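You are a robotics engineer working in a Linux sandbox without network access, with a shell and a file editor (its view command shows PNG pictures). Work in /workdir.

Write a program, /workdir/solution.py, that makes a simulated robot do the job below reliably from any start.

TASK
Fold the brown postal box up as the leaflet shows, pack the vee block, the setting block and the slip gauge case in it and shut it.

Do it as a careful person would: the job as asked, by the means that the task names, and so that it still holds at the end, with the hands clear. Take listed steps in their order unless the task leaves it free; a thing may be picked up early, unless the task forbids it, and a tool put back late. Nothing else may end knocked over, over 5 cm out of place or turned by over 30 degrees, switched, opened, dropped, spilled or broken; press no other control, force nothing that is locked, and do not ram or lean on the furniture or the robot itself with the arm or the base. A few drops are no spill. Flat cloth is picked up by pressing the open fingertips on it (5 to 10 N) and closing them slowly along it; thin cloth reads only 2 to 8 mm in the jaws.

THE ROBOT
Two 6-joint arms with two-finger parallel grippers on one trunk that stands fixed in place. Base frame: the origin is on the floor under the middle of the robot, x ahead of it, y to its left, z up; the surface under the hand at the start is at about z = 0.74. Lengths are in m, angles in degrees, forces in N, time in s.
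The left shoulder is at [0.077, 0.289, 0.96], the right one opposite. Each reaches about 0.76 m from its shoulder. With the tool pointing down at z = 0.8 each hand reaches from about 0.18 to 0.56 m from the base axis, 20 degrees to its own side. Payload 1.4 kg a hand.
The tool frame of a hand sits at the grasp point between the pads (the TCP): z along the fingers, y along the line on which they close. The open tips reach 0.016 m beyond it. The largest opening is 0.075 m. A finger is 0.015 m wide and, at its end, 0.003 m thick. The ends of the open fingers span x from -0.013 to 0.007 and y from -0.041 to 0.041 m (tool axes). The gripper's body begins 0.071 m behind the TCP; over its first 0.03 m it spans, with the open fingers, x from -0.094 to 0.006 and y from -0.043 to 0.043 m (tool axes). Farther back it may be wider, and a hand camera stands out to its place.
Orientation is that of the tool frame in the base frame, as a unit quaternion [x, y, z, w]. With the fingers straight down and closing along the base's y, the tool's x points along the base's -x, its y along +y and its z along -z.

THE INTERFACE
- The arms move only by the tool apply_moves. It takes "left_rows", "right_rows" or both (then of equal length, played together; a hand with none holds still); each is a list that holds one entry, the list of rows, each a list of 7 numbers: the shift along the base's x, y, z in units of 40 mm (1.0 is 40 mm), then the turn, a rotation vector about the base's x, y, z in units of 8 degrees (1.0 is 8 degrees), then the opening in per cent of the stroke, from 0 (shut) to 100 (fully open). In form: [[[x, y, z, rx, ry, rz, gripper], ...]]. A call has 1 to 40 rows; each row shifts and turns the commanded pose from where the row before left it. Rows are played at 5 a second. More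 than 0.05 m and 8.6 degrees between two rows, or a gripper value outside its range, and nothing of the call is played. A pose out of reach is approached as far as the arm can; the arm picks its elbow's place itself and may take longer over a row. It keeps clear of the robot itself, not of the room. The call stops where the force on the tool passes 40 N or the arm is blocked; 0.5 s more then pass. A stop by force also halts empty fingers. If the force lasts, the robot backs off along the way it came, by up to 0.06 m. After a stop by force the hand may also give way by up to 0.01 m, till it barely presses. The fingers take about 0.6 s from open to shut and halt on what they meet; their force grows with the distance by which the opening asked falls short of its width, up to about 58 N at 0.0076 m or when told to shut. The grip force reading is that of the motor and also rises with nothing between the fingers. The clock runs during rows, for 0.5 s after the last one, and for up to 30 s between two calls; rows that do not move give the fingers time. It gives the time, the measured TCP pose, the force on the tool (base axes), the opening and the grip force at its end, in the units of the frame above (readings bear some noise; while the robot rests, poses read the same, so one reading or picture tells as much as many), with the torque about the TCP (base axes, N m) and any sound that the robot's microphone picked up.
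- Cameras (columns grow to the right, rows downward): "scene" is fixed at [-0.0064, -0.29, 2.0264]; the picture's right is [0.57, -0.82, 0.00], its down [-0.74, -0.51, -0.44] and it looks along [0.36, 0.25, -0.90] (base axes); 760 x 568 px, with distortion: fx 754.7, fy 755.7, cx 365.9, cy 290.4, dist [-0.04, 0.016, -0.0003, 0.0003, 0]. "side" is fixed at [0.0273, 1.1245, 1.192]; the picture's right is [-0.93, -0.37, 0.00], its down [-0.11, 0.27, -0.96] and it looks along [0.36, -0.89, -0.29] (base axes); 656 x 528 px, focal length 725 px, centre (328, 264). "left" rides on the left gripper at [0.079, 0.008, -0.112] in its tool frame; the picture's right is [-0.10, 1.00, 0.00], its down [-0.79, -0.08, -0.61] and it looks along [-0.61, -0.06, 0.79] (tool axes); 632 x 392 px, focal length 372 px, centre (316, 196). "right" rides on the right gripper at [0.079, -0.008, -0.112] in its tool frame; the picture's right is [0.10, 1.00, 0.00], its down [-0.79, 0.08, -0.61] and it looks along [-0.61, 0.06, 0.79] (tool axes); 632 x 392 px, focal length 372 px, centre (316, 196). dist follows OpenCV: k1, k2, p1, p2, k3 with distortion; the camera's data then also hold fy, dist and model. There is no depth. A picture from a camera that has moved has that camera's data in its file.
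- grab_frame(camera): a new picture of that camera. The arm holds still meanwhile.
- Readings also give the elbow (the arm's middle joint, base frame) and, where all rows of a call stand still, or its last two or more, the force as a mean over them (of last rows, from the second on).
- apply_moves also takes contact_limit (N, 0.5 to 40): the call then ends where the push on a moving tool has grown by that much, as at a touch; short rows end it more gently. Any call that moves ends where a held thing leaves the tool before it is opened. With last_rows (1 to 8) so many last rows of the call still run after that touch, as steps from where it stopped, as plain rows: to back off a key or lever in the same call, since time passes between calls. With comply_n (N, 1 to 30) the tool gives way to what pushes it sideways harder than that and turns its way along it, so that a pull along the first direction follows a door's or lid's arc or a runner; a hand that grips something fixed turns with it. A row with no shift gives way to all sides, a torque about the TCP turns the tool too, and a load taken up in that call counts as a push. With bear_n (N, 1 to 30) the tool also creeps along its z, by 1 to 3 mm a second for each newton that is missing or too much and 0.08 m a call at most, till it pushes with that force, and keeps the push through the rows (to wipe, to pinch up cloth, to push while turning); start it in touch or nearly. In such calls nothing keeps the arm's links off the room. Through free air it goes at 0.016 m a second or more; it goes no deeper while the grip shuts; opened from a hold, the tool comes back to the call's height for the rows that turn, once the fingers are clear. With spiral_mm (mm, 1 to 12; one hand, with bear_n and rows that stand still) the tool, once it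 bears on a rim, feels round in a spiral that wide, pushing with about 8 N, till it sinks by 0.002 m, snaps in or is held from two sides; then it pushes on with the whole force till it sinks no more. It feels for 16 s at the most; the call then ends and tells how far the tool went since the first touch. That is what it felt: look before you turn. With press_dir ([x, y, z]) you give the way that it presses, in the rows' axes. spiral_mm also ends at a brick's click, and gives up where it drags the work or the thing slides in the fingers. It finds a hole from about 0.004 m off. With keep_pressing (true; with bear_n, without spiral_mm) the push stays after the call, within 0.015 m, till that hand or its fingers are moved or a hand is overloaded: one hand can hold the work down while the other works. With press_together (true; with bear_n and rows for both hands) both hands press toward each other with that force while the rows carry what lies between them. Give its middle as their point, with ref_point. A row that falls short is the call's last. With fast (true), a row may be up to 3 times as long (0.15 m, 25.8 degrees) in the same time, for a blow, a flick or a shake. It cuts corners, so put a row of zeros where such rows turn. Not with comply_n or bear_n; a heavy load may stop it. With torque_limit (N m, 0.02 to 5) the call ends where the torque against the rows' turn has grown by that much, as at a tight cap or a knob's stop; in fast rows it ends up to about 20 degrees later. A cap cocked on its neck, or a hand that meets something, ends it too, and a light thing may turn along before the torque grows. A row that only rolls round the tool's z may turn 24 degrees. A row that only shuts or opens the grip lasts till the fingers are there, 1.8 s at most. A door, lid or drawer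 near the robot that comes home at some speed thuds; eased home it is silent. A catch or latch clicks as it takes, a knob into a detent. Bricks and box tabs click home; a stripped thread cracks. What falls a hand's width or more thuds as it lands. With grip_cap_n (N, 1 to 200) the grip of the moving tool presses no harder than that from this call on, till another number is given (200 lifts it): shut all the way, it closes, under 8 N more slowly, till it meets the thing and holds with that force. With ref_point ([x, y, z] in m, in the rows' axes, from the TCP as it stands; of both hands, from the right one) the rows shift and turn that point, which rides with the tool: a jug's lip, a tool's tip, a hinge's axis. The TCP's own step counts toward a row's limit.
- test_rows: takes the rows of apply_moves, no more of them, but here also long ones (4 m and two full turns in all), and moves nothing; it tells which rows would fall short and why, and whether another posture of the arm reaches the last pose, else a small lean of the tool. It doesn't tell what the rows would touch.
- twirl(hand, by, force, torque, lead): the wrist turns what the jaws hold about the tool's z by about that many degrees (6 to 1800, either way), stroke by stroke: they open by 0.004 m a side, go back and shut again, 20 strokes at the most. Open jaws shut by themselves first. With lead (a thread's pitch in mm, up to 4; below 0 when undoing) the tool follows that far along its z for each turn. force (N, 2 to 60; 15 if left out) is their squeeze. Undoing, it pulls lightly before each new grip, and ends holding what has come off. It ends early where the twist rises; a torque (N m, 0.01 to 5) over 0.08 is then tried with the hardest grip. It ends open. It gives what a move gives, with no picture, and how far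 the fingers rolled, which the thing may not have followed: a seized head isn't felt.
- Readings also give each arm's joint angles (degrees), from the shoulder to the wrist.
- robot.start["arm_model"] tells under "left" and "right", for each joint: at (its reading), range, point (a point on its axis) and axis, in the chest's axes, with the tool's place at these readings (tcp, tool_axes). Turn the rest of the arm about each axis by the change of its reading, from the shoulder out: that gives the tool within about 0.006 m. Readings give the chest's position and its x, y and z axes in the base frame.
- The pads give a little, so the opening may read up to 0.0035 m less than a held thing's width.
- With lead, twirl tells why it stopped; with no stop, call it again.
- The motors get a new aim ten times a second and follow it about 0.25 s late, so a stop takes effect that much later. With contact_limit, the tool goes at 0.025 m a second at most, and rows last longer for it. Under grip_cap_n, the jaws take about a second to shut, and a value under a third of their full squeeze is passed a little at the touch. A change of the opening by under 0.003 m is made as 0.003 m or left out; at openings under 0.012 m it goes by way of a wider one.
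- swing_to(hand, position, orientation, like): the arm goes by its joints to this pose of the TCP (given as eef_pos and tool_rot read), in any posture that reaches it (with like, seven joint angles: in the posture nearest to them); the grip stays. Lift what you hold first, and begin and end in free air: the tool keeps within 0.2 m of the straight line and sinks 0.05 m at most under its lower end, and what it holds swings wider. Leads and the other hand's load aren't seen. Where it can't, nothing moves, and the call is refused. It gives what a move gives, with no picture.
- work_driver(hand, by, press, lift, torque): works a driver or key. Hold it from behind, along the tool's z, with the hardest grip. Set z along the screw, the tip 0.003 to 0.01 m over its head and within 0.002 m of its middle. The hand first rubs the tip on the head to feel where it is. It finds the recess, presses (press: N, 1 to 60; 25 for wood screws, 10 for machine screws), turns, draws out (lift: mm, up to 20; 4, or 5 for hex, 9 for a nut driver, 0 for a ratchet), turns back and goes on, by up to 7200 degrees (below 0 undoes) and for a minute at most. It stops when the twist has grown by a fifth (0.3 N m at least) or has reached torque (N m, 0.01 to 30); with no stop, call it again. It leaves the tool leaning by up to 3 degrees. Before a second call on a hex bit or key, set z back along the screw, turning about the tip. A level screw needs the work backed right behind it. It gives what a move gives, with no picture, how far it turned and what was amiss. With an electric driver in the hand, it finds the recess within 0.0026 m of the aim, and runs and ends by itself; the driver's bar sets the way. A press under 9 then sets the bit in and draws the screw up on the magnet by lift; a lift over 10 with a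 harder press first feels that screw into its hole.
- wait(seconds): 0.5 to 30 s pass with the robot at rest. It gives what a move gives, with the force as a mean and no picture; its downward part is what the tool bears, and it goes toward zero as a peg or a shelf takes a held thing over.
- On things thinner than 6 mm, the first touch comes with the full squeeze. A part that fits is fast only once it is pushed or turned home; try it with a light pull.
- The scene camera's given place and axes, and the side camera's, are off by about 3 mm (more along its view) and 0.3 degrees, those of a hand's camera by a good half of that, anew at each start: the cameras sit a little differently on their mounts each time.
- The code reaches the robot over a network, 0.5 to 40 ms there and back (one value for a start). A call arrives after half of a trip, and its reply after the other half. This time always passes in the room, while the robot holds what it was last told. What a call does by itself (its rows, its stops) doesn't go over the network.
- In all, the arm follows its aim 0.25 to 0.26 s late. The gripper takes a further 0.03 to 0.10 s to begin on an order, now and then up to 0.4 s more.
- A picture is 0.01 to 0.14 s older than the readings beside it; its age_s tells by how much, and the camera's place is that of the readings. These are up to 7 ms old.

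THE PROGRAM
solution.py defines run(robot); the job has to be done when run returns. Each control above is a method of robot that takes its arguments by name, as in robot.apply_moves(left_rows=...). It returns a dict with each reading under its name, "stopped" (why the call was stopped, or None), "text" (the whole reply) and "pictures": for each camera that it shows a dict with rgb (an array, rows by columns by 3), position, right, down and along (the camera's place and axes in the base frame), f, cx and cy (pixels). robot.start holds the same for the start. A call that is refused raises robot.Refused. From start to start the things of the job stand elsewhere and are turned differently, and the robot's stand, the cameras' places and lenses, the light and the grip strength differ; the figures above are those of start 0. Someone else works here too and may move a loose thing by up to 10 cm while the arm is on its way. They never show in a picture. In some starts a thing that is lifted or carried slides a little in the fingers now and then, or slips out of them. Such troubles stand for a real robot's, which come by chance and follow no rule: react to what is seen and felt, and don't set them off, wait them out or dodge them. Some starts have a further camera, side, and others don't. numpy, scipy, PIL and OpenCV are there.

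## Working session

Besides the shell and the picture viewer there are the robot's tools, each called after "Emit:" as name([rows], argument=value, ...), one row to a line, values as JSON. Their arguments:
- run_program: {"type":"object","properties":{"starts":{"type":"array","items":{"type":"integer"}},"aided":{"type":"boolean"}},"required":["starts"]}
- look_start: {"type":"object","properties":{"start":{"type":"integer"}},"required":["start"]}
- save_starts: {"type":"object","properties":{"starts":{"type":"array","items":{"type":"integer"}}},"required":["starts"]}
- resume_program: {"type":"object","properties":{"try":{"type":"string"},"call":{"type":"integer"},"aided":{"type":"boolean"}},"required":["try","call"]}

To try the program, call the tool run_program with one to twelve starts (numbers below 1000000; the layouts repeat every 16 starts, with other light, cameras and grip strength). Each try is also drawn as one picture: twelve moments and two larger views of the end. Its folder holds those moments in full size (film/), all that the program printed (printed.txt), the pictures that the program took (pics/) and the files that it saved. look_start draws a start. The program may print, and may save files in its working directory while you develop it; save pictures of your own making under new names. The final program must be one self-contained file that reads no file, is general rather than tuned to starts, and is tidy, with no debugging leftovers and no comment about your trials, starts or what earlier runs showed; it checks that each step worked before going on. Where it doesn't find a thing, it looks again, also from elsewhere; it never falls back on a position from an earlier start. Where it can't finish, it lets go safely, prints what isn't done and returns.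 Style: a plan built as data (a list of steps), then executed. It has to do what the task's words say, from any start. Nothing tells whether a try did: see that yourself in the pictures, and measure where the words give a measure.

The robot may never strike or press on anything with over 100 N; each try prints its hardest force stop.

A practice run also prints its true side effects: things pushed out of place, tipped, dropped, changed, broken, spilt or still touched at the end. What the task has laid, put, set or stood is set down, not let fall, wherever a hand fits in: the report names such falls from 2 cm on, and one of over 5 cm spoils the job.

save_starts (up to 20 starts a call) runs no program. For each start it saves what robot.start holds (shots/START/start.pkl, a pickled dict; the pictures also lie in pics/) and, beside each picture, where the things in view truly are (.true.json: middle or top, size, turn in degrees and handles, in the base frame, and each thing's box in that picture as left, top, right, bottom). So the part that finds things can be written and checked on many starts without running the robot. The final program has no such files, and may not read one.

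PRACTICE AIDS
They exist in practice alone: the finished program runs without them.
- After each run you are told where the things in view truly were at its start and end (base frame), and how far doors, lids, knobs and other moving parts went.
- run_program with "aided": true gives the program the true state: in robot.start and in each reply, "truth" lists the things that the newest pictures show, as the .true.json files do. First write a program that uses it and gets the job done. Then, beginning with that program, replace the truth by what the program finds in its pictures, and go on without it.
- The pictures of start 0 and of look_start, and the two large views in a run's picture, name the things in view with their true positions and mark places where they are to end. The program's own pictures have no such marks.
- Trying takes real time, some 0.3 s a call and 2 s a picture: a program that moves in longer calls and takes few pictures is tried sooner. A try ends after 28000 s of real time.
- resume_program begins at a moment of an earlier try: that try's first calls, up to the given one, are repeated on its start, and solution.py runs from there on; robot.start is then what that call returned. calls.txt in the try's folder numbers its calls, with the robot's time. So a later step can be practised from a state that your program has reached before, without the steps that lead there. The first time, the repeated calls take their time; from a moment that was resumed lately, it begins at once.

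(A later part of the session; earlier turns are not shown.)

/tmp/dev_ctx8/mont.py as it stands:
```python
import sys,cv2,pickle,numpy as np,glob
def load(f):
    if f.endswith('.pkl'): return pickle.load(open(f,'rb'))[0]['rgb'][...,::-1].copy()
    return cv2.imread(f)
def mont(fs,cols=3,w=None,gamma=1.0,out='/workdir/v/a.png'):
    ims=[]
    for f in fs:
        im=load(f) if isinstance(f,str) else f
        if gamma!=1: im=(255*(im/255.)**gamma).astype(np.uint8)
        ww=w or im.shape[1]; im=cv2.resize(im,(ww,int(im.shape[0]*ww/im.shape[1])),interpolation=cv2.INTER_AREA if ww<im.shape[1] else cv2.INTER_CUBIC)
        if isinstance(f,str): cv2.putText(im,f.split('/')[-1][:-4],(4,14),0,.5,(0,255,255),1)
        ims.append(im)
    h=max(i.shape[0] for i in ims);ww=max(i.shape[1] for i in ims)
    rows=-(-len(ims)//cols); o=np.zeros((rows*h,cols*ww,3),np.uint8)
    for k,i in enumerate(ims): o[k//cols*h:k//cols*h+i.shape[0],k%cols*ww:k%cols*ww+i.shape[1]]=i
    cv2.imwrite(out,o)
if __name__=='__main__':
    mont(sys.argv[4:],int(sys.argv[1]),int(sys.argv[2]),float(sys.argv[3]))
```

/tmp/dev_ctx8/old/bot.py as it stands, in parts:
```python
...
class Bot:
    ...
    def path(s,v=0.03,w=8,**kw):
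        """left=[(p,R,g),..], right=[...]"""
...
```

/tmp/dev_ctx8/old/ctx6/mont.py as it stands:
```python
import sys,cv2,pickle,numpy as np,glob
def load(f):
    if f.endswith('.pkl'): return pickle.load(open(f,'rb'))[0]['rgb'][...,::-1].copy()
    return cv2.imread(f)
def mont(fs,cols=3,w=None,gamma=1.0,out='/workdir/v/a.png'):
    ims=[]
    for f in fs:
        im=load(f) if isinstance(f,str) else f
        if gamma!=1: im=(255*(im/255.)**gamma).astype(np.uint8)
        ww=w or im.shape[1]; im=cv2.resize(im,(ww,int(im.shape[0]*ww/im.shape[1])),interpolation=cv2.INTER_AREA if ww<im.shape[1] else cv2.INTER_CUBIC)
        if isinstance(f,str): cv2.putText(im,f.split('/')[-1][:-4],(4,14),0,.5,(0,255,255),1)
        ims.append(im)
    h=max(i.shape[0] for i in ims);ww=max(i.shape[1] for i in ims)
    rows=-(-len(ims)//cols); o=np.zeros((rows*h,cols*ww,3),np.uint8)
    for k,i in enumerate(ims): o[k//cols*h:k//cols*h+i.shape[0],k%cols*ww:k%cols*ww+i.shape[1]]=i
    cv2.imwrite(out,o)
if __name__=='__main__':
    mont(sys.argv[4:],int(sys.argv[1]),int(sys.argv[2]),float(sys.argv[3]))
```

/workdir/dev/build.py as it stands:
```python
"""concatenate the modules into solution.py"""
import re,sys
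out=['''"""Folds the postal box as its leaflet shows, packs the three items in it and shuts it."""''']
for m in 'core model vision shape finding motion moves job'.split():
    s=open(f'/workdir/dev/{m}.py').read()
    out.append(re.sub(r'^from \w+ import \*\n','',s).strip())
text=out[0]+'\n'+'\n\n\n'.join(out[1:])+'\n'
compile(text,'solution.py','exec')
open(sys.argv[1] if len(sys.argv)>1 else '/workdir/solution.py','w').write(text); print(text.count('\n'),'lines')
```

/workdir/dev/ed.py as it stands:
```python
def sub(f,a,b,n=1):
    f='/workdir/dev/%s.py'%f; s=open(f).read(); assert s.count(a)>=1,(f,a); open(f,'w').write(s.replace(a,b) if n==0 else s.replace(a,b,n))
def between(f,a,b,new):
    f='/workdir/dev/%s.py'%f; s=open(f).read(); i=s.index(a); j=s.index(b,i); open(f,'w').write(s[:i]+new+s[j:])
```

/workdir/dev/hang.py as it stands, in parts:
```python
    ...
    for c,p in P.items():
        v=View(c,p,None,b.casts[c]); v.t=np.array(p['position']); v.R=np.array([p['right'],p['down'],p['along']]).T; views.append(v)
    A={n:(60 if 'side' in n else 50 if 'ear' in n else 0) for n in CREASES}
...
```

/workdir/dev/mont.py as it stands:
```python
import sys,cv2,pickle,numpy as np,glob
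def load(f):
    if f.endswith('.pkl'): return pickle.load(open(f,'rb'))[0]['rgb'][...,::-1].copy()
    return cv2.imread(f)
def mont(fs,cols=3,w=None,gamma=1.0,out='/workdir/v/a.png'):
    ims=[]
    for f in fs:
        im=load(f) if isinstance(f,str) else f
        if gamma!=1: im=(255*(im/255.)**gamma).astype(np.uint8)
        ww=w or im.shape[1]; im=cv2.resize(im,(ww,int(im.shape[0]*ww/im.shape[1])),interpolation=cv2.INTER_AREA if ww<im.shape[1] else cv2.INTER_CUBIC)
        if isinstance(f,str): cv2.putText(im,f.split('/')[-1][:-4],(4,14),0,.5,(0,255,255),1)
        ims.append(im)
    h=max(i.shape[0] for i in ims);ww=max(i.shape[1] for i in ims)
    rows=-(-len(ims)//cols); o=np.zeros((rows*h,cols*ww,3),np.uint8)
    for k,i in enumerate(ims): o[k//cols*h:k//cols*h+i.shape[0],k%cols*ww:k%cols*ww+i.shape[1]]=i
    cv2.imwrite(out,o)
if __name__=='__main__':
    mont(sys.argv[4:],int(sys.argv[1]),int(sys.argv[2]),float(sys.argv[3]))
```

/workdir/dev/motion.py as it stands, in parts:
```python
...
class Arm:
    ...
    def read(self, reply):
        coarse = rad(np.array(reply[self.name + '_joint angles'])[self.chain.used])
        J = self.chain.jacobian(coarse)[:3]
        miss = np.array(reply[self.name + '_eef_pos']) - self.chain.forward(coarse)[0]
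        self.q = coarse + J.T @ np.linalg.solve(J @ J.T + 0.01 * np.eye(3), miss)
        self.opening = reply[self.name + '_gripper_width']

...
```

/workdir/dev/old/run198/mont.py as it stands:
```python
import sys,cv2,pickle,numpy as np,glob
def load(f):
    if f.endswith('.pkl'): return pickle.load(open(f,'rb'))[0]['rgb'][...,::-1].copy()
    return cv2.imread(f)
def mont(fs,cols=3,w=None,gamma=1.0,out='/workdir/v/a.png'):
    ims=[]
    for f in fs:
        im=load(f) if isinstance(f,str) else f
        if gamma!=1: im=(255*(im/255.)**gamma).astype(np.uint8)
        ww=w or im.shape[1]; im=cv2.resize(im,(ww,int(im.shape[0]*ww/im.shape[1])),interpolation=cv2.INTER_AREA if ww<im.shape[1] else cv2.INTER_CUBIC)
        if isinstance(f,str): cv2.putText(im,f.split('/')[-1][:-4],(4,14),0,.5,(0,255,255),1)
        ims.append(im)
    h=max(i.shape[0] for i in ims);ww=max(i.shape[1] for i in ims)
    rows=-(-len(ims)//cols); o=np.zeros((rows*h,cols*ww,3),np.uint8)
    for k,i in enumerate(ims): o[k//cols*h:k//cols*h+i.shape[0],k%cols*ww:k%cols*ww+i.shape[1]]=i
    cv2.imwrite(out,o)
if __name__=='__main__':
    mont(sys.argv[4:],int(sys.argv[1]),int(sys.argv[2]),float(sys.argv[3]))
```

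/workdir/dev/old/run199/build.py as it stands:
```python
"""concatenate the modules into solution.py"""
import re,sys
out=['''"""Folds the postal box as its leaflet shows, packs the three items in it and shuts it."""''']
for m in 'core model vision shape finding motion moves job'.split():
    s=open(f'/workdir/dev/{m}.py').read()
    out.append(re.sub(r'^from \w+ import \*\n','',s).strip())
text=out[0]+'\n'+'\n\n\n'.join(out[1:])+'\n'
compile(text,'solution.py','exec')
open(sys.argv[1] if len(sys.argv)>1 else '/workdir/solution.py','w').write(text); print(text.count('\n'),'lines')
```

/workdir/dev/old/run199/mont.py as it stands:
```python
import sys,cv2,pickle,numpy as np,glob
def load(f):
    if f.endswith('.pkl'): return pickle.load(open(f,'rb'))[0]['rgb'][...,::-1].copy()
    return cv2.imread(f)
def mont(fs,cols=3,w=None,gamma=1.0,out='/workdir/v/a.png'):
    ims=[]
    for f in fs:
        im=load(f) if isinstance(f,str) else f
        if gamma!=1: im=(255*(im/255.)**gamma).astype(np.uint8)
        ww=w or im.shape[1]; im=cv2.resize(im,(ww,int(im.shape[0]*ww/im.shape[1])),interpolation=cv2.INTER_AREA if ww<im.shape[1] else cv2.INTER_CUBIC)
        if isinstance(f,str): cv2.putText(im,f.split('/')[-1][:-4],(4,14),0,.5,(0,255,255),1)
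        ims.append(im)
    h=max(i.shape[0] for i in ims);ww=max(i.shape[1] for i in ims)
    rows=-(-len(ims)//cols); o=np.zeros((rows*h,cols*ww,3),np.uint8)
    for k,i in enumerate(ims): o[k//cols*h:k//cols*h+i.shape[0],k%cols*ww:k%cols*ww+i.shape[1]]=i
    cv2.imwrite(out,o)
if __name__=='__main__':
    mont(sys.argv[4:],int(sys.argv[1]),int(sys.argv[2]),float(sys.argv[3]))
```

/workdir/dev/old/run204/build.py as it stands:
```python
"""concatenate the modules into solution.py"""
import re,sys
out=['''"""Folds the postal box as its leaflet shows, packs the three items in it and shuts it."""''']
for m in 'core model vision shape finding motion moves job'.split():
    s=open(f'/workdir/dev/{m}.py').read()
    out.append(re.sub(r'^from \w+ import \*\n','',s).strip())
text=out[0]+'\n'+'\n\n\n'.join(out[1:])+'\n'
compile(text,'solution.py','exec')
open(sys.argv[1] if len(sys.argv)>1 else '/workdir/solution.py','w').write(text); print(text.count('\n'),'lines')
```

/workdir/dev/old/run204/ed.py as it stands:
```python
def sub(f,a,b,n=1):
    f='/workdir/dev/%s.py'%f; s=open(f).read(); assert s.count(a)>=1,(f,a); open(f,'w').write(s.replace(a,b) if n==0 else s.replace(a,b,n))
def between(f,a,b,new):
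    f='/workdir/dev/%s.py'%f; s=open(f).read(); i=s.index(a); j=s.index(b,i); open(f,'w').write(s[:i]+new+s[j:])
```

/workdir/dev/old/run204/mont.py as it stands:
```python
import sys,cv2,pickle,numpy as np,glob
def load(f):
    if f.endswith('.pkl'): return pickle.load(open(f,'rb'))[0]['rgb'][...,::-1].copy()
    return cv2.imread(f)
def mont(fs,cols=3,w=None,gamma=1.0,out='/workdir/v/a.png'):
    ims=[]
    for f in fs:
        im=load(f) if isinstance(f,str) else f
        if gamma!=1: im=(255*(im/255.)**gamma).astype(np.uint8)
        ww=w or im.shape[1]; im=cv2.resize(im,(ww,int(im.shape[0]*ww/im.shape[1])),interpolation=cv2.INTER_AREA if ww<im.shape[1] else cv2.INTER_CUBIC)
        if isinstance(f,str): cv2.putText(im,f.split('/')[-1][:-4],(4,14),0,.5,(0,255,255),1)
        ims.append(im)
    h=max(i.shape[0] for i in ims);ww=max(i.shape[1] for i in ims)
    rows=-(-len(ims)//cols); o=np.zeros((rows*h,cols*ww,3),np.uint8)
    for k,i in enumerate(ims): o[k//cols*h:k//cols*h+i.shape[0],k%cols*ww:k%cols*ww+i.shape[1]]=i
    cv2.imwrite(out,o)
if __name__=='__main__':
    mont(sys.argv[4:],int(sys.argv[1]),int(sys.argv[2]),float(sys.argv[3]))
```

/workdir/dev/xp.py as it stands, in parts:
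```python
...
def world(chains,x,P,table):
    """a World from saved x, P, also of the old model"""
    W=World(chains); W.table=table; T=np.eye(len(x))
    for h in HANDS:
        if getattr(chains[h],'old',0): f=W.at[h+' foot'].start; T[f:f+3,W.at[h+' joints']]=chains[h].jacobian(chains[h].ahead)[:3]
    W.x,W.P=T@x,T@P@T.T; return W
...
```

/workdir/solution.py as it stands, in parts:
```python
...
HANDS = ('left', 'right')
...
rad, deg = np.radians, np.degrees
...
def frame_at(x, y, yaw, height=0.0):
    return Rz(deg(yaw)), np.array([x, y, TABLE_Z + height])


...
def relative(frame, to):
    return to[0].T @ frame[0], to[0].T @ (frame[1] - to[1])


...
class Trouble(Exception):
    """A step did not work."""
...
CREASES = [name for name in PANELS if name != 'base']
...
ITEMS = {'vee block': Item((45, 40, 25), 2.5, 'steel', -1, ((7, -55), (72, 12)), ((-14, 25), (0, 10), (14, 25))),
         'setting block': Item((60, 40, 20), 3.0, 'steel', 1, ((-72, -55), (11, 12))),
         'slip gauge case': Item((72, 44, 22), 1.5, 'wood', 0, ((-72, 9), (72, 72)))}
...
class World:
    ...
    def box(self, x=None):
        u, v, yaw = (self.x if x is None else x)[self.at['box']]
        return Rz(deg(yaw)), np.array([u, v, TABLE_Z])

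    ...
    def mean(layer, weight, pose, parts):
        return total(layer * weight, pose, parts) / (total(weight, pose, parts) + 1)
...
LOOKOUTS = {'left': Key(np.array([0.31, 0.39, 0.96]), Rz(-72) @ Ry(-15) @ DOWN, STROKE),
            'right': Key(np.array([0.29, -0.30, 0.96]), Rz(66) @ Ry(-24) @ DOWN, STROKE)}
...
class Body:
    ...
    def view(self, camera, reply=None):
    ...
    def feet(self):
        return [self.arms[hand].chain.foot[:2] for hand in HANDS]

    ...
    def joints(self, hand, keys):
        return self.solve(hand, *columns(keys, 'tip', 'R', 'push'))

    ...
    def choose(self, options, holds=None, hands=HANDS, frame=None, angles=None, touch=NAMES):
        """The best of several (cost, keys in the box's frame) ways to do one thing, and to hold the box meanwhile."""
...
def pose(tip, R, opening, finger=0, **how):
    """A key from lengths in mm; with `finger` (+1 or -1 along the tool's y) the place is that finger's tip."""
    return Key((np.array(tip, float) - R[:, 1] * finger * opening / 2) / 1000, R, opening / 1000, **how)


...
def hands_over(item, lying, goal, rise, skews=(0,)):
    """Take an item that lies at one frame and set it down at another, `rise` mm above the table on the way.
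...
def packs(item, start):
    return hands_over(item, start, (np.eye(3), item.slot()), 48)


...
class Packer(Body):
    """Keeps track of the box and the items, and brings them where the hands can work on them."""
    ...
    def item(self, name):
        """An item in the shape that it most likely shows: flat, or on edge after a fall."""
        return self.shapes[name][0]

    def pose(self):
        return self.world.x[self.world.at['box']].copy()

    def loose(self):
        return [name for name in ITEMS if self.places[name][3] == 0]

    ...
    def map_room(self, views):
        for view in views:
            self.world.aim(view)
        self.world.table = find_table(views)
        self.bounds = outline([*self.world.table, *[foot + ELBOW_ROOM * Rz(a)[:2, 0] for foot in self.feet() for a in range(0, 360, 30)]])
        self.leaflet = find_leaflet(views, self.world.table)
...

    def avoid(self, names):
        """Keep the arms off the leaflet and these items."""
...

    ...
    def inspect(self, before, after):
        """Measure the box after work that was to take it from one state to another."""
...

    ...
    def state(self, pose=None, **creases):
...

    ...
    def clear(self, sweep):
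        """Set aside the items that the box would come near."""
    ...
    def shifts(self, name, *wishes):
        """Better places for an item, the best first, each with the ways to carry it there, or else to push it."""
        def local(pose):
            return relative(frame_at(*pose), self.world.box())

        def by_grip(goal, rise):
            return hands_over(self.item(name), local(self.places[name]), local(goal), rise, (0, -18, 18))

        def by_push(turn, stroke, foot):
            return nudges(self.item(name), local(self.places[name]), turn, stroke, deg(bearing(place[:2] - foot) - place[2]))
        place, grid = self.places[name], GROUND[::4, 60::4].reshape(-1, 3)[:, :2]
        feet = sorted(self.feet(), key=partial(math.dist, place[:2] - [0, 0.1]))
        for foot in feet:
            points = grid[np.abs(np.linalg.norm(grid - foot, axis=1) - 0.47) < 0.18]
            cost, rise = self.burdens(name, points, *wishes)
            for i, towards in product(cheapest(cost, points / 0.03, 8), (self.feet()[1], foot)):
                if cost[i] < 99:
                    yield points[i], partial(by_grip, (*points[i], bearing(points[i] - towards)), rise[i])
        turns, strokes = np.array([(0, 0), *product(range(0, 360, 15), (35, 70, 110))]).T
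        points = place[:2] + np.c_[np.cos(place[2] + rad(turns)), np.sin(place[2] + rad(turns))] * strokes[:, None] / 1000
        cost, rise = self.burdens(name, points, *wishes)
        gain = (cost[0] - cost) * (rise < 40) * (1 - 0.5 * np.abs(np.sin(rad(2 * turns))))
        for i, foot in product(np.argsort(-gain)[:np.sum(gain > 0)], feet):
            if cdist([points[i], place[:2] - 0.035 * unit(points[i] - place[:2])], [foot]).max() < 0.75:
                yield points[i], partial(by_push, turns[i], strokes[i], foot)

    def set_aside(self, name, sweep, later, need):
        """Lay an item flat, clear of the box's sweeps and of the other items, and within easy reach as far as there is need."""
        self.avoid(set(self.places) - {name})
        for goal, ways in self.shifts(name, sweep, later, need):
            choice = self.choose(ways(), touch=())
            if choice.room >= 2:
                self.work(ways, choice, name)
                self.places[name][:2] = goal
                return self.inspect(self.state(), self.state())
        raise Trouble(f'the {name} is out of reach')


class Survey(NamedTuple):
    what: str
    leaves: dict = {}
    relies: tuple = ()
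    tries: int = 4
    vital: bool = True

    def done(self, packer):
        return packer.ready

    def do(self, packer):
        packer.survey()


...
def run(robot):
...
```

```bash
cd /workdir; sed -n '490,528p' runs/204_start90010/calls.txt | tr '\n' ';'; echo; python3 - <<'E'
import json,glob
F=[]
for f in sorted(glob.glob('runs/204_start90010/pics/*_[lr]*.json'))[-50:]:
    p=json.load(open(f))['position']
    if p[2]<1.0: print(f,p); F.append(f.replace('.json','.png'))
import os; os.system('python3 dev/mont.py 4 480 0.7 '+' '.join(F[-8:]))
E
```

```text
490 1137.7 s grab_frame;491 1145.3 s apply_moves;492 1145.3 s grab_frame;493 1149.3 s apply_moves;494 1150.2 s apply_moves;495 1156.8 s apply_moves;496 1159.9 s apply_moves;497 1160.0 s grab_frame;498 1160.0 s grab_frame;499 1160.1 s grab_frame;500 1161.1 s grab_frame;501 1169.7 s apply_moves;502 1169.7 s grab_frame;503 1173.8 s apply_moves;504 1174.8 s apply_moves;505 1175.8 s apply_moves;506 1182.4 s apply_moves;507 1185.5 s apply_moves;508 1185.6 s grab_frame;509 1185.7 s grab_frame;510 1185.7 s grab_frame;511 1186.7 s grab_frame;512 1197.3 s apply_moves;513 1197.4 s grab_frame;514 1200.9 s apply_moves;515 1201.8 s apply_moves;516 1202.8 s apply_moves;517 1207.1 s apply_moves;518 1211.1 s apply_moves;519 1211.1 s grab_frame;520 1211.2 s grab_frame;521 1211.2 s grab_frame;522 1212.2 s grab_frame;523 1219.0 s grab_frame;524 1219.0 s grab_frame;525 1219.1 s grab_frame;526 1220.0 s grab_frame;527 1226.6 s grab_frame;528 1226.7 s grab_frame;
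runs/204_start90010/pics/501_left.json [0.3679, 0.3047, 0.9737]
runs/204_start90010/pics/520_left.json [0.3212, 0.0888, 0.9309]
runs/204_start90010/pics/529_right.json [0.6141, -0.2134, 0.9668]
runs/204_start90010/pics/539_right.json [0.625, -0.2846, 0.963]
runs/204_start90010/pics/550_right.json [0.5736, -0.0831, 0.9335]
runs/204_start90010/pics/577_right.json [0.5635, -0.1346, 0.9315]
runs/204_start90010/pics/585_right.json [0.5644, -0.1361, 0.9317]
runs/204_start90010/pics/596_right.json [0.5858, -0.0652, 0.9198]
runs/204_start90010/pics/604_right.json [0.585, -0.0631, 0.9199]
runs/204_start90010/pics/615_right.json [0.5935, -0.1073, 0.9332]
runs/204_start90010/pics/623_right.json [0.564, -0.1302, 0.9113]
runs/204_start90010/pics/633_right.json [0.558, -0.1313, 0.9086]
```

View /workdir/v/a.png

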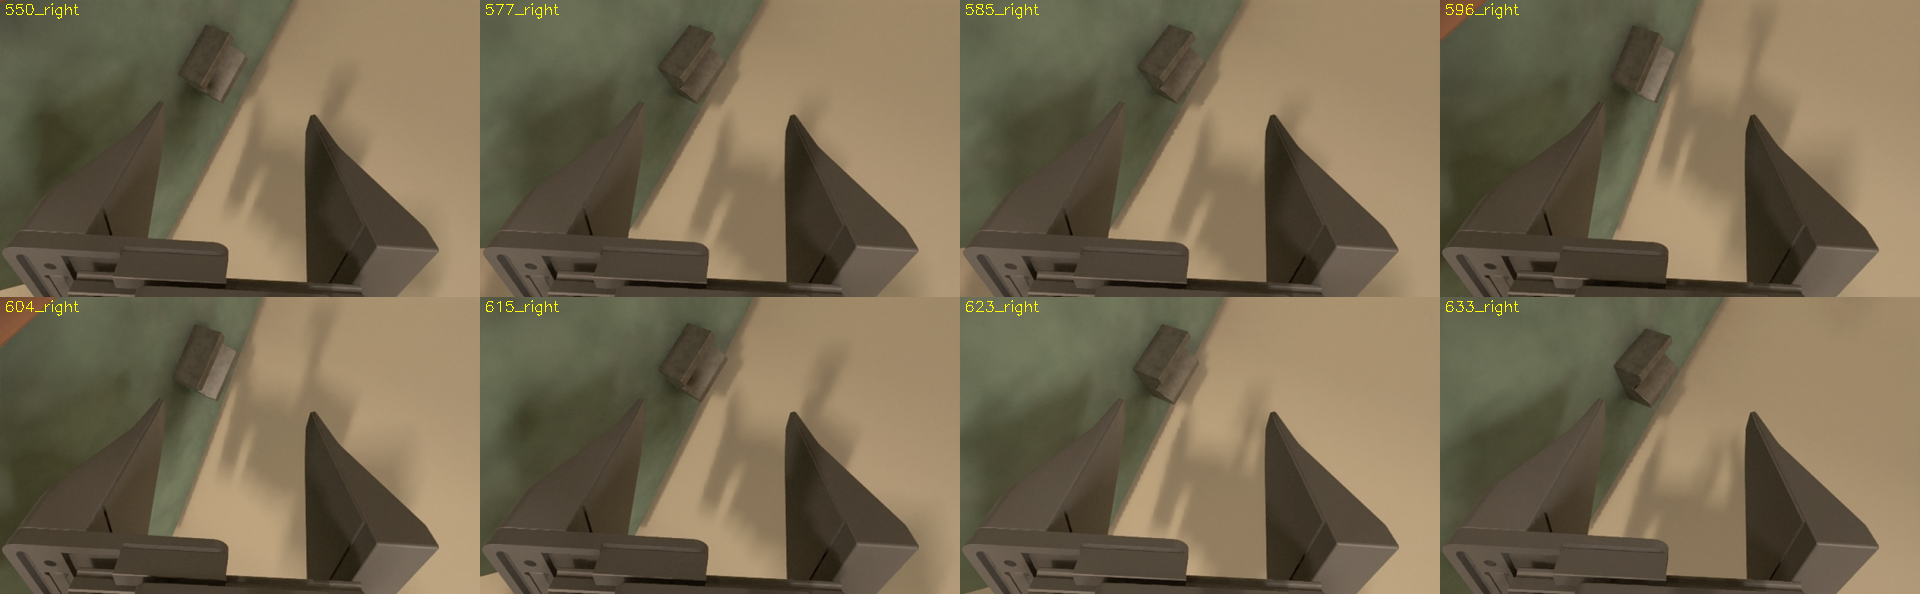

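```bash
cd /workdir; python3 - <<'E'
import json,glob,cv2,numpy as np
def sheet(run,lo):
    F=sorted(glob.glob('runs/%s/pics/*_scene.png'%run)); out=[]; last=None
    for f in F:
        j=json.load(open(f.replace('.png','.json'))); im=cv2.imread(f)
        R=np.array([j['right'],j['down'],j['along']]); t=np.array(j['position'])
        X,Y=np.meshgrid(np.linspace(.88,.40,300),np.linspace(.12,-.36,300),indexing='ij')
        d=(np.stack([X,Y,0*X+.755],-1)-t)@R.T
        top=cv2.remap(im,np.float32(d[...,0]/d[...,2]*j['f']+j['cx']),np.float32(d[...,1]/d[...,2]*j['f']+j['cy']),cv2.INTER_LINEAR)
        g=cv2.GaussianBlur(top,(0,0),3).astype(float)[:165,45:]; g/=g.mean()
        if last is None or (np.abs(g-last).max(-1)>.25).sum()>200 or f==F[-1]:
            o=(255*(top/255.)**.7).astype(np.uint8); cv2.putText(o,run[:3]+' '+f[-13:-10],(4,16),0,.55,(0,255,255),1); out.append(o)
        last=g
    return out
out=sheet('204_start90010',0)[-12:]; out+=[0*out[0]]*(-len(out)%6); out+=sheet('195_start32090',0)[-12:]; out+=[0*out[0]]*(-len(out)%6)
cv2.imwrite('v/a.png',np.vstack([np.hstack(out[i:i+6]) for i in range(0,len(out),6)]))
E
sed -n '1655,1695p' solution.py; sed -n '2103,2125p' solution.py; ls -d runs/*_start* | awk -F'start' '$2%16==10' | tr '\n' ' '
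```

```text
def over(item, R):
    """A pose near one with these axes from which the camera sees an item steeply and whole."""
    excess = max(deg(math.asin(-R[2, 0])) - 20, 0)
    R = about(R[:, 1], excess) @ R
    rise = 10 + excess / 2 + 35 * abs(R[2, 1])
    return pose(item.size[2] / 2 * UP, R, 75).but(back=75 + 3 * excess, shift=(15 + 3 * excess) * R[:, 0] + rise * UP)


def landing(item):
    """The frame in which an item is let go so that it lies flat at the origin: one on edge is tipped past its balance."""
    if not item.on_edge():
        return np.eye(3), np.zeros(3)
    return Rx(-48), -(item.size[2] * np.eye(3) + item.size[1] * Rx(-48))[:, 1] / 2000


def hands_over(item, lying, goal, rise, skews=(0,)):
    """Take an item that lies at one frame and set it down at another, `rise` mm above the table on the way.
    Jaws that close askew turn it square."""
    def way(camera, lean, turn, quarter, skew):
        R = Ry(camera * lean) @ hand_axes(-UP, (camera, 0, 0))
        low = pose((8 * R[0, 2], 0, item.size[2] - 15 if item.on_edge() else 4 + 6 * abs(R[0, 2])), R, 0, squeeze=50)
        start, end = (lying[0] @ Rz(quarter + skew), lying[1]), (goal[0] @ Rz(turn), goal[1])
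        swing, loose = unspin(end[0] @ start[0].T), min(item.size[0], item.size[1] + 3) + 7
        gate = end[1] + unit(start[1] - end[1]) * min(0.16, 0.8 * math.dist(start[1], end[1]))
        if end[1][2] > CARD / 2 and gate[1] > 0.07:
            gate = np.array([math.copysign(0.16, gate[0]), 0.07, 0])

        def high(share, place, **how):
            return low.but(shift=rise * UP, push=item.weight * UP, **how).within((spin(share * swing) @ start[0], place * [1, 1, 0]))
        above, beside = [loose + 3] * 2 if lying[1][2] > CARD / 2 else [75, 75 if skew else loose + 16]
        take = [over(item, R), low.but(above, shift=28 * UP, note='settle'), low.but(beside), low.but(pause=4, note='gripped')]
        leave = [low.but(push=-2 * UP, pace=0.5, pause=1, note='set_down'), low.but(loose, pause=3), low.but(loose, shift=80 * UP)]
        return 0.15 * abs(lean - 5) + 0.3 * abs(skew) + quarter / 30, [
            *[key.within(start) for key in take], high(0, start[1], note='trim'), high(0.5, (start[1] + gate) / 2),
            high(1, gate, note='trim'), high(1, end[1], note='trim'), *[key.within(landing(item)).within(end) for key in leave]]
    return variants(way, camera=(-1, 1), lean=range(-25, 46, 5 if len(skews) == 1 else 10), turn=(0, 180),
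                    quarter=range(0, 180, round(deg(item.period()))), skew=skews)


    def distances(self, sweep, points, names=NAMES):
        """How far points on the table are from the box at any of these places."""
        placed = fold({**self.world.angles(), **ajar(0)})
        points = np.insert(points, 2, TABLE_Z, -1)
        return np.min([panel_gaps(placed, (points - t) @ R, names) for R, t in (frame_at(*pose) for pose in sweep)], axis=0)

    def clear(self, sweep):
        """Set aside the items that the box would come near."""
        later = [(*SPOT, yaw) for yaw in rad(np.arange(-60, 31, 15))]

        def gap(name, poses):
            return self.distances(poses, block_corners(*self.blocks[name])[:, :2]).min()
        for moved in range(8):
            self.locate(*self.loose())
            near = [name for name in self.loose() if gap(name, sweep[2:]) < min(0.03 - 0.003 * moved, gap(name, sweep[:1]))]
            if not near:
                return
            try:
                self.set_aside(min(near, key=lambda name: self.places[name][1]), sweep, later, 9)
            except Trouble:
                self.let_go()
        raise Trouble('the items stay in the way')

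runs/110_start10 runs/114_start10 runs/115_start10 runs/121_start10 runs/122_start10 runs/134_start26 runs/141_start26 runs/143_start26 runs/148_start26 runs/149_start26 runs/159_start26 runs/160_start26 runs/164_start106 runs/170_start138 runs/170_start154 runs/171_start154 runs/172_start154 runs/173_start154 runs/174_start154 runs/175_start154 runs/177_start170 runs/179_start170 runs/182_start9018 runs/195_start32090 runs/198_start48026 runs/202_start820010 runs/204_start90010 
```

View /workdir/v/a.png

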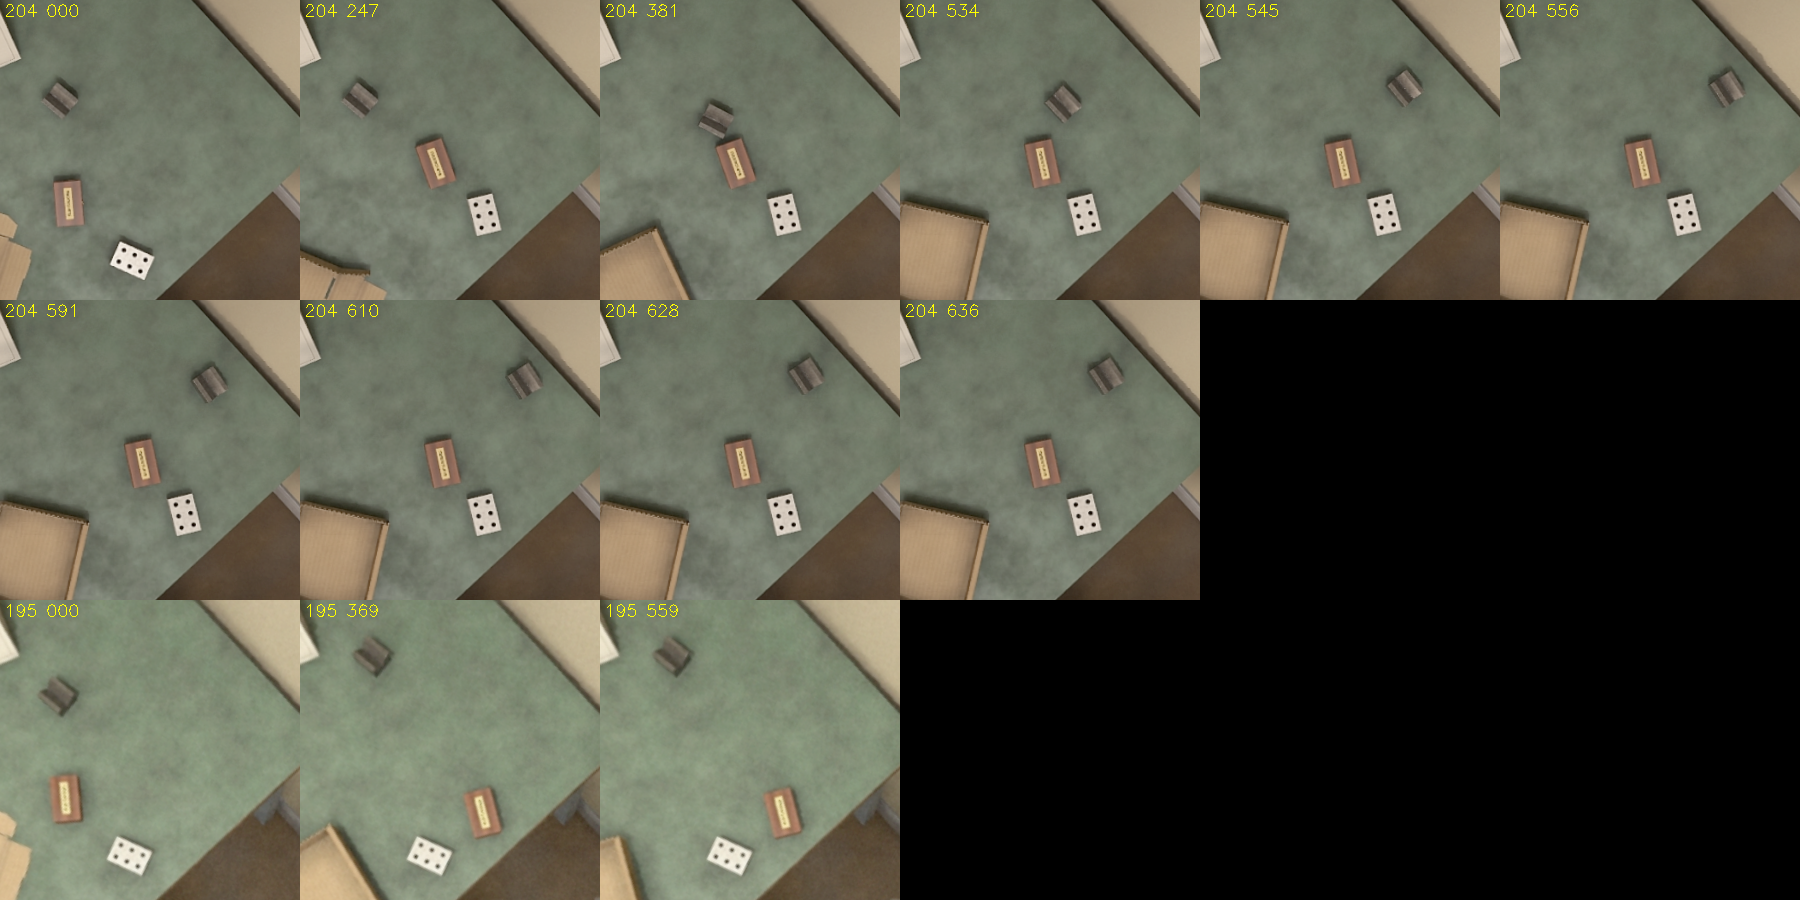

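```bash
cd /workdir; sed -n '/^class Item/,/^}/p' solution.py | head -70; cat > dev/far.py <<'E'
import os,sys; os.environ['OPENBLAS_NUM_THREADS']='1'; sys.path[:0]=['/workdir','/workdir/dev']
import time,util
import solution as S
from solution import *
class R:
    Refused=Exception
    start=util.start(10)
b=Packer(R()); V=[b.view(c,R.start) for c in ('scene',*HANDS)]; b.map_room(V)
for h in HANDS:
    q=b.joints(h,[LOOKOUTS[h]])[0][0]; a=b.arms[h]; a.q=q.copy(); a.goal=q.copy(); a.key=LOOKOUTS[h]
A={n:90 for n in CREASES}; A.update(back=37,lid=1,flap=58)
b.world.x[:17]=np.r_[.464,.069,rad(-13),rad([A[n] for n in CREASES])]
def scene(v,case=(.622,-.107,12),sb=(.539,-.174,14)):
    b.places={k:np.array([p[0],p[1],rad(p[2]),0]) for k,p in zip(ITEMS,(v,sb,case))}
def local(p): return relative(frame_at(*p),b.world.box())
if __name__=='__main__':
    print(b.feet()); n='vee block'
    for v in [(.722,.026,140),(.69,-.065,-25),(.718,-.14,42),(.74,-.207,35),(.742,-.242,28),(.763,-.211,34)]:
        scene(v)
        for heed in (1,0):
            b.avoid(set(ITEMS)-{n} if heed else ()); o=[]
            for sk in (0,-18,18,45):
                t=time.time(); c=b.choose(hands_over(b.item(n),local(b.places[n]),local((.46,-.12,.4)),33,(sk,sk)),touch=()); o.append((sk,round(float(c.room),1),c.hand))
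            print(v,cdist([v[:2]],b.feet()).round(3),heed,o,'%.1f'%(time.time()-t))
E
timeout 200 python3 dev/far.py
```

```text
class Item(NamedTuple):
    """A thing to pack: its size (mm), weight (N), colour, how light it is, its share of the box and its groove (mm)."""
    size: tuple
    weight: float
    colour: str
    shade: int
    cell: tuple
    groove: tuple = ()

    def bounds(self):
        return np.array(self.size) * [[-0.0005, -0.0005, 0], [0.0005, 0.0005, 0.001]]

    def corners(self):
        return np.array(list(product(*self.bounds().T)))

    def slot(self):
        return np.r_[np.mean(self.cell, 0) / 1000, CARD]

    def faces(self):
        """The corners of its upper faces."""
        x, y, z = np.array(self.size) / [2, 2, 1]
        ridge = [(-y, z), *self.groove, (y, z)]
        return np.array([[(end, *point) for point in pair for end in (-x, x)] for pair in zip(ridge, ridge[1:])]) / 1000

    def period(self):
        """The turn after which it looks much the same."""
        return np.pi if self.size[0] > 1.2 * self.size[1] else np.pi / 2

    def tipped(self):
        """Its shape when it stands on its long edge."""
        return self._replace(size=(self.size[0], self.size[2], self.size[1]), groove=())

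    def on_edge(self):
        return self.size[2] > self.size[1]

    def span(self):
        """The least and the most that jaws read when they hold it."""
        return (0.012, 0.03) if self.on_edge() else (0.034, 0.049)


ITEMS = {'vee block': Item((45, 40, 25), 2.5, 'steel', -1, ((7, -55), (72, 12)), ((-14, 25), (0, 10), (14, 25))),
         'setting block': Item((60, 40, 20), 3.0, 'steel', 1, ((-72, -55), (11, 12))),
         'slip gauge case': Item((72, 44, 22), 1.5, 'wood', 0, ((-72, 9), (72, 72)))}
LEAFLET = np.array([[-0.21, 0, -0.02], [0.21, 0.3, 0]])
LEAFLET_LEAN = 60


def on_blank(points):
    points = np.array(points, float) / 1000
    return np.concatenate([points, np.full(points.shape[:-1] + (1,), CARD / 2)], -1)


HINGES = {name: (on_blank(PANELS[name][1]).mean(0), unit(np.diff(on_blank(PANELS[name][1]), axis=0)[0]))
          for name in CREASES}


@lru_cache(4096)
def bend(name, angle):
    middle, way = HINGES[name]
    turn = about(way, angle)
    return turn, middle - turn @ middle


def panel_frame(name, angles):
    """A panel's turn and shift from the flat blank, in the box's frame."""
    if name == 'base':
        return np.eye(3), np.zeros(3)
    (R, t), (turn, shift) = panel_frame(PANELS[name][0], angles), bend(name, angles.get(name, 0.0))
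    return R @ turn, R @ shift + t

[array([0.06  , 0.3001]), array([ 0.06  , -0.2999])]
(0.722, 0.026, 140) [[0.717 0.738]] 1 [(0, -9.1, 'left'), (-18, -12.2, 'right'), (18, -7.8, 'left'), (45, -11.3, 'left')] 0.1
(0.722, 0.026, 140) [[0.717 0.738]] 0 [(0, -9.1, 'left'), (-18, -12.2, 'right'), (18, -7.8, 'left'), (45, -11.3, 'left')] 0.1
(0.69, -0.065, -25) [[0.728 0.672]] 1 [(0, -10.6, 'right'), (-18, -2.7, 'right'), (18, -3.0, 'right'), (45, 5.2, 'right')] 0.1
(0.69, -0.065, -25) [[0.728 0.672]] 0 [(0, -10.6, 'right'), (-18, -2.7, 'right'), (18, -3.0, 'right'), (45, 5.2, 'right')] 0.1
(0.718, -0.14, 42) [[0.792 0.677]] 1 [(0, -4.2, 'right'), (-18, -0.4, 'right'), (18, -11.0, 'right'), (45, -1.1, 'right')] 0.1
(0.718, -0.14, 42) [[0.792 0.677]] 0 [(0, -4.2, 'right'), (-18, -0.4, 'right'), (18, -11.0, 'right'), (45, -1.1, 'right')] 0.1
(0.74, -0.207, 35) [[0.848 0.686]] 1 [(0, -5.5, 'right'), (-18, -2.1, 'right'), (18, -13.3, 'right'), (45, -3.1, 'right')] 0.1
(0.74, -0.207, 35) [[0.848 0.686]] 0 [(0, -5.5, 'right'), (-18, -2.1, 'right'), (18, -13.3, 'right'), (45, -3.1, 'right')] 0.1
(0.742, -0.242, 28) [[0.871 0.684]] 1 [(0, -3.8, 'right'), (-18, -1.5, 'right'), (18, -11.1, 'right'), (45, -3.5, 'right')] 0.1
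(0.742, -0.242, 28) [[0.871 0.684]] 0 [(0, -3.8, 'right'), (-18, -1.5, 'right'), (18, -11.1, 'right'), (45, -3.5, 'right')] 0.1
(0.763, -0.211, 34) [[0.869 0.709]] 1 [(0, -9.5, 'right'), (-18, -6.5, 'right'), (18, -17.4, 'right'), (45, -7.6, 'right')] 0.1
(0.763, -0.211, 34) [[0.869 0.709]] 0 [(0, -9.5, 'right'), (-18, -6.5, 'right'), (18, -17.4, 'right'), (45, -7.6, 'right')] 0.1
```

```bash
cd /workdir/dev; cp ../solution.py /tmp/sol_old.py; python3 - <<'E'
from ed import *
sub('job',"""        gain = (cost[0] - cost) * (rise < 40) * (1 - 0.5 * np.abs(np.sin(rad(2 * turns))))
""","""        reach = cdist(self.feet(), points).min(0)
        gain = (cost[0] - cost) * (rise < 40) * (reach < max(reach[0], 0.63)) * (1 - 0.5 * np.abs(np.sin(rad(2 * turns))))
""")
between('job',"    def set_aside(self","class Survey",'''    def set_aside(self, wanted, sweep, later, need):
        """Lay an item flat, clear of the box's sweeps and of the other items, and within easy reach as far as there is need.
        Where it is hemmed in, a neighbour is moved instead."""
        apart = {name: math.dist(self.places[name][:2], self.places[wanted][:2]) for name in (wanted, *self.loose())}
        for name in sorted((name for name in apart if apart[name] < 0.13), key=apart.get):
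            self.avoid(set(self.places) - {name})
            for goal, ways in self.shifts(name, sweep, later, need):
                choice = self.choose(ways(), touch=())
                if choice.room >= 2:
                    self.work(ways, choice, name)
                    self.places[name][:2] = goal
                    return self.inspect(self.state(), self.state())
        raise Trouble(f'the {wanted} is out of reach')


''')
E
cd ..; python3 dev/build.py; awk 'length>140' solution.py; sed -n '1813,1820p' solution.py; cat > dev/far2.py <<'E'
import sys; sys.path[:0]=['/workdir/dev']
if sys.argv[1]=='old':
    sys.path.insert(0,'/tmp'); import os; os.environ['OPENBLAS_NUM_THREADS']='1'; import sol_old; sys.modules['solution']=sol_old
from far import *
log=[]
def work(ways,choice,name):
    kind=ways.func.__name__; log.append(name[:3]+':'+kind[3:])
    if kind=='by_grip': b.places[name][2]=ways.args[0][2]
b.work=work; b.inspect=lambda *a:log.append(str(b.places[[n for n in ITEMS if n[:3]==log[-1][:3]][0]][:2].round(2)))
n='vee block'
for v in [(.69,-.065,-25),(.695,-.055,-35),(.685,-.06,-15),(.718,-.14,42),(.70,-.09,-28),(.722,.026,140),(.74,-.207,35)]:
    scene(v); log.clear(); t=time.time()
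    for k in range(8):
        b.failures=k; b.avoid(set(ITEMS)-{n})
        if b.choose(packs(ITEMS[n],local(b.places[n])),touch=()).room>=3: log.append('PACK'); break
        try: b.set_aside(n,[b.pose()],[b.pose()],45)
        except Trouble: log.append('X')
        if log[-2:]==['X','X']: break
    print(sys.argv[1],v,' '.join(log),'%.0fs'%(time.time()-t),flush=True)
E
timeout 200 python3 dev/far2.py old > /tmp/o.txt & timeout 200 python3 dev/far2.py new; wait; cat /tmp/o.txt
```

```text
2382 lines
    def loose(self):
        return [name for name in ITEMS if self.places[name][3] == 0]

    def packed(self, name):
        """Whether an item lies flat in its own place in the box, clear of where the wings and the flap go."""
        corners = put(relative(frame_at(*self.places[name]), self.world.box()), ITEMS[name].corners())[:, :2]
        return block_gaps(np.array(ITEMS[name].cell), 1000 * corners).max() == 0 and not self.item(name).on_edge()

new (0.69, -0.065, -25) vee:push [ 0.64 -0.02] PACK 4s
new (0.695, -0.055, -35) vee:push [ 0.65 -0.  ] vee:grip [ 0.46 -0.11] PACK 4s
new (0.685, -0.06, -15) vee:push [ 0.64 -0.01] PACK 4s
new (0.718, -0.14, 42) vee:push [ 0.71 -0.25] vee:grip [ 0.46 -0.11] PACK 5s
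new (0.7, -0.09, -28) vee:push [ 0.68 -0.2 ] PACK 4s
new (0.722, 0.026, 140) vee:push [ 0.68 -0.07] vee:push [ 0.64 -0.02] PACK 8s
new (0.74, -0.207, 35) vee:push [ 0.7  -0.15] PACK 4s
Traceback (most recent call last):
  File "/workdir/dev/far2.py", line 4, in <module>
    from far import *
  File "/tmp/far.py", line 3, in <module>
    b=load((100,4),27); b.blocks={}; b.world.table=np.array([[0,-1],[2,-1],[2,1],[0,1.]])
  File "/workdir/dev/state.py", line 9, in load
    b=X(_R()); b.__dict__.update(pickle.load(open(rundir(run)+'/state_%02d.pk'%i,'rb'))); return b
                                 ~~~~~~~~~~~^^^^^^^^^^^^^^^^^^^^^^^^^^^^^^^^^^^^^^^^^^^
TypeError: Key.__new__() takes from 4 to 9 positional arguments but 10 were given
```

```bash
cd /workdir; mkdir -p /tmp/oldsol; mv /tmp/sol_old.py /tmp/oldsol/; sed -i "s#'/tmp'#'/tmp/oldsol'#" dev/far2.py; timeout 100 python3 dev/far2.py old; diff dev/old/run204/solution.py solution.py; mkdir -p dev/old/run205; cp solution.py dev/*.py dev/old/run205/
```

```text
old (0.69, -0.065, -25) vee:push [ 0.64 -0.02] PACK 4s
old (0.695, -0.055, -35) vee:push [ 0.65 -0.  ] vee:grip [ 0.46 -0.11] PACK 4s
old (0.685, -0.06, -15) vee:push [ 0.64 -0.01] PACK 4s
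old (0.718, -0.14, 42) vee:push [ 0.71 -0.25] vee:grip [ 0.46 -0.11] PACK 5s
old (0.7, -0.09, -28) vee:push [ 0.68 -0.2 ] PACK 4s
old (0.722, 0.026, 140) vee:push [ 0.68 -0.07] vee:push [ 0.64 -0.02] PACK 8s
old (0.74, -0.207, 35) vee:push [ 0.7  -0.15] PACK 4s
2167c2167,2168
<         gain = (cost[0] - cost) * (rise < 40) * (1 - 0.5 * np.abs(np.sin(rad(2 * turns))))
---
>         reach = cdist(self.feet(), points).min(0)
>         gain = (cost[0] - cost) * (rise < 40) * (reach < max(reach[0], 0.63)) * (1 - 0.5 * np.abs(np.sin(rad(2 * turns))))
2172,2181c2173,2185
<     def set_aside(self, name, sweep, later, need):
<         """Lay an item flat, clear of the box's sweeps and of the other items, and within easy reach as far as there is need."""
<         self.avoid(set(self.places) - {name})
<         for goal, ways in self.shifts(name, sweep, later, need):
<             choice = self.choose(ways(), touch=())
<             if choice.room >= 2:
<                 self.work(ways, choice, name)
<                 self.places[name][:2] = goal
<                 return self.inspect(self.state(), self.state())
<         raise Trouble(f'the {name} is out of reach')
---
>     def set_aside(self, wanted, sweep, later, need):
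>         """Lay an item flat, clear of the box's sweeps and of the other items, and within easy reach as far as there is need.
>         Where it is hemmed in, a neighbour is moved instead."""
>         apart = {name: math.dist(self.places[name][:2], self.places[wanted][:2]) for name in (wanted, *self.loose())}
>         for name in sorted((name for name in apart if apart[name] < 0.13), key=apart.get):
>             self.avoid(set(self.places) - {name})
>             for goal, ways in self.shifts(name, sweep, later, need):
>                 choice = self.choose(ways(), touch=())
>                 if choice.room >= 2:
>                     self.work(ways, choice, name)
>                     self.places[name][:2] = goal
>                     return self.inspect(self.state(), self.state())
>         raise Trouble(f'the {wanted} is out of reach')
```

Emit:
save_starts(starts=[90010])

```text
shots/90010: start.pkl, pics/000_scene.true.json, pics/000_right.true.json, pics/000_left.true.json, pics/000_side.true.json
```

```bash
cd /workdir; sed -i 's/util.start(10)/util.start(90010)/' dev/far.py; python3 - <<'E'
s=open('dev/far2.py').read(); i=s.index('for v in ['); j=s.index('\n',i)
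open('dev/far2.py','w').write(s[:i]+"print(b.feet())\nfor v in (np.array([.692,-.074,-27])+np.random.default_rng(0).uniform(-1,1,(14,3))*[.008,.008,12]).round(3).tolist():"+s[j:])
E
timeout 150 python3 dev/far2.py old > /tmp/o.txt & timeout 150 python3 dev/far2.py new; wait; cat /tmp/o.txt
```

```text
[array([0.06  , 0.2997]), array([ 0.06  , -0.3003])]
new [0.694, -0.078, -38.017] vee:push [0.63 0.01] PACK 4s
new [0.684, -0.069, -17.094] vee:grip [ 0.46 -0.11] PACK 0s
new [0.694, -0.07, -25.953] vee:push [ 0.67 -0.18] PACK 4s
new [0.699, -0.069, -38.934] vee:push [0.63 0.02] PACK 4s
new [0.698, -0.081, -21.488] vee:push [ 0.66 -0.18] PACK 4s
new [0.687, -0.068, -26.005] vee:push [ 0.65 -0.01] PACK 4s
new [0.689, -0.075, -38.32] vee:push [0.62 0.01] PACK 4s
new [0.686, -0.071, -23.467] vee:push [ 0.67 -0.18] PACK 4s
new [0.694, -0.076, -15.067] vee:push [ 0.67 -0.18] PACK 4s
new [0.7, -0.071, -23.389] vee:push [0.63 0.02] PACK 4s
new [0.695, -0.076, -35.758] vee:push [0.63 0.01] PACK 4s
new [0.696, -0.074, -31.554] vee:push [0.62 0.01] PACK 4s
new [0.692, -0.068, -16.583] vee:push [ 0.69 -0.18] PACK 4s
new [0.69, -0.073, -31.275] vee:push [ 0.69 -0.18] vee:grip [ 0.46 -0.11] PACK 4s
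[array([0.06  , 0.2997]), array([ 0.06  , -0.3003])]
old [0.694, -0.078, -38.017] vee:push [0.63 0.01] PACK 4s
old [0.684, -0.069, -17.094] vee:grip [ 0.46 -0.11] PACK 0s
old [0.694, -0.07, -25.953] vee:push [ 0.67 -0.18] PACK 4s
old [0.699, -0.069, -38.934] vee:push [0.63 0.02] PACK 4s
old [0.698, -0.081, -21.488] vee:push [ 0.66 -0.18] PACK 4s
old [0.687, -0.068, -26.005] vee:push [ 0.65 -0.01] PACK 4s
old [0.689, -0.075, -38.32] vee:push [0.62 0.01] PACK 4s
old [0.686, -0.071, -23.467] vee:push [ 0.67 -0.18] PACK 4s
old [0.694, -0.076, -15.067] vee:push [ 0.67 -0.18] PACK 4s
old [0.7, -0.071, -23.389] vee:push [0.63 0.02] PACK 4s
old [0.695, -0.076, -35.758] vee:push [0.63 0.01] PACK 4s
old [0.696, -0.074, -31.554] vee:push [0.62 0.01] PACK 4s
old [0.692, -0.068, -16.583] vee:push [ 0.69 -0.18] PACK 4s
old [0.69, -0.073, -31.275] vee:push [ 0.69 -0.18] vee:grip [ 0.46 -0.11] PACK 4s
```

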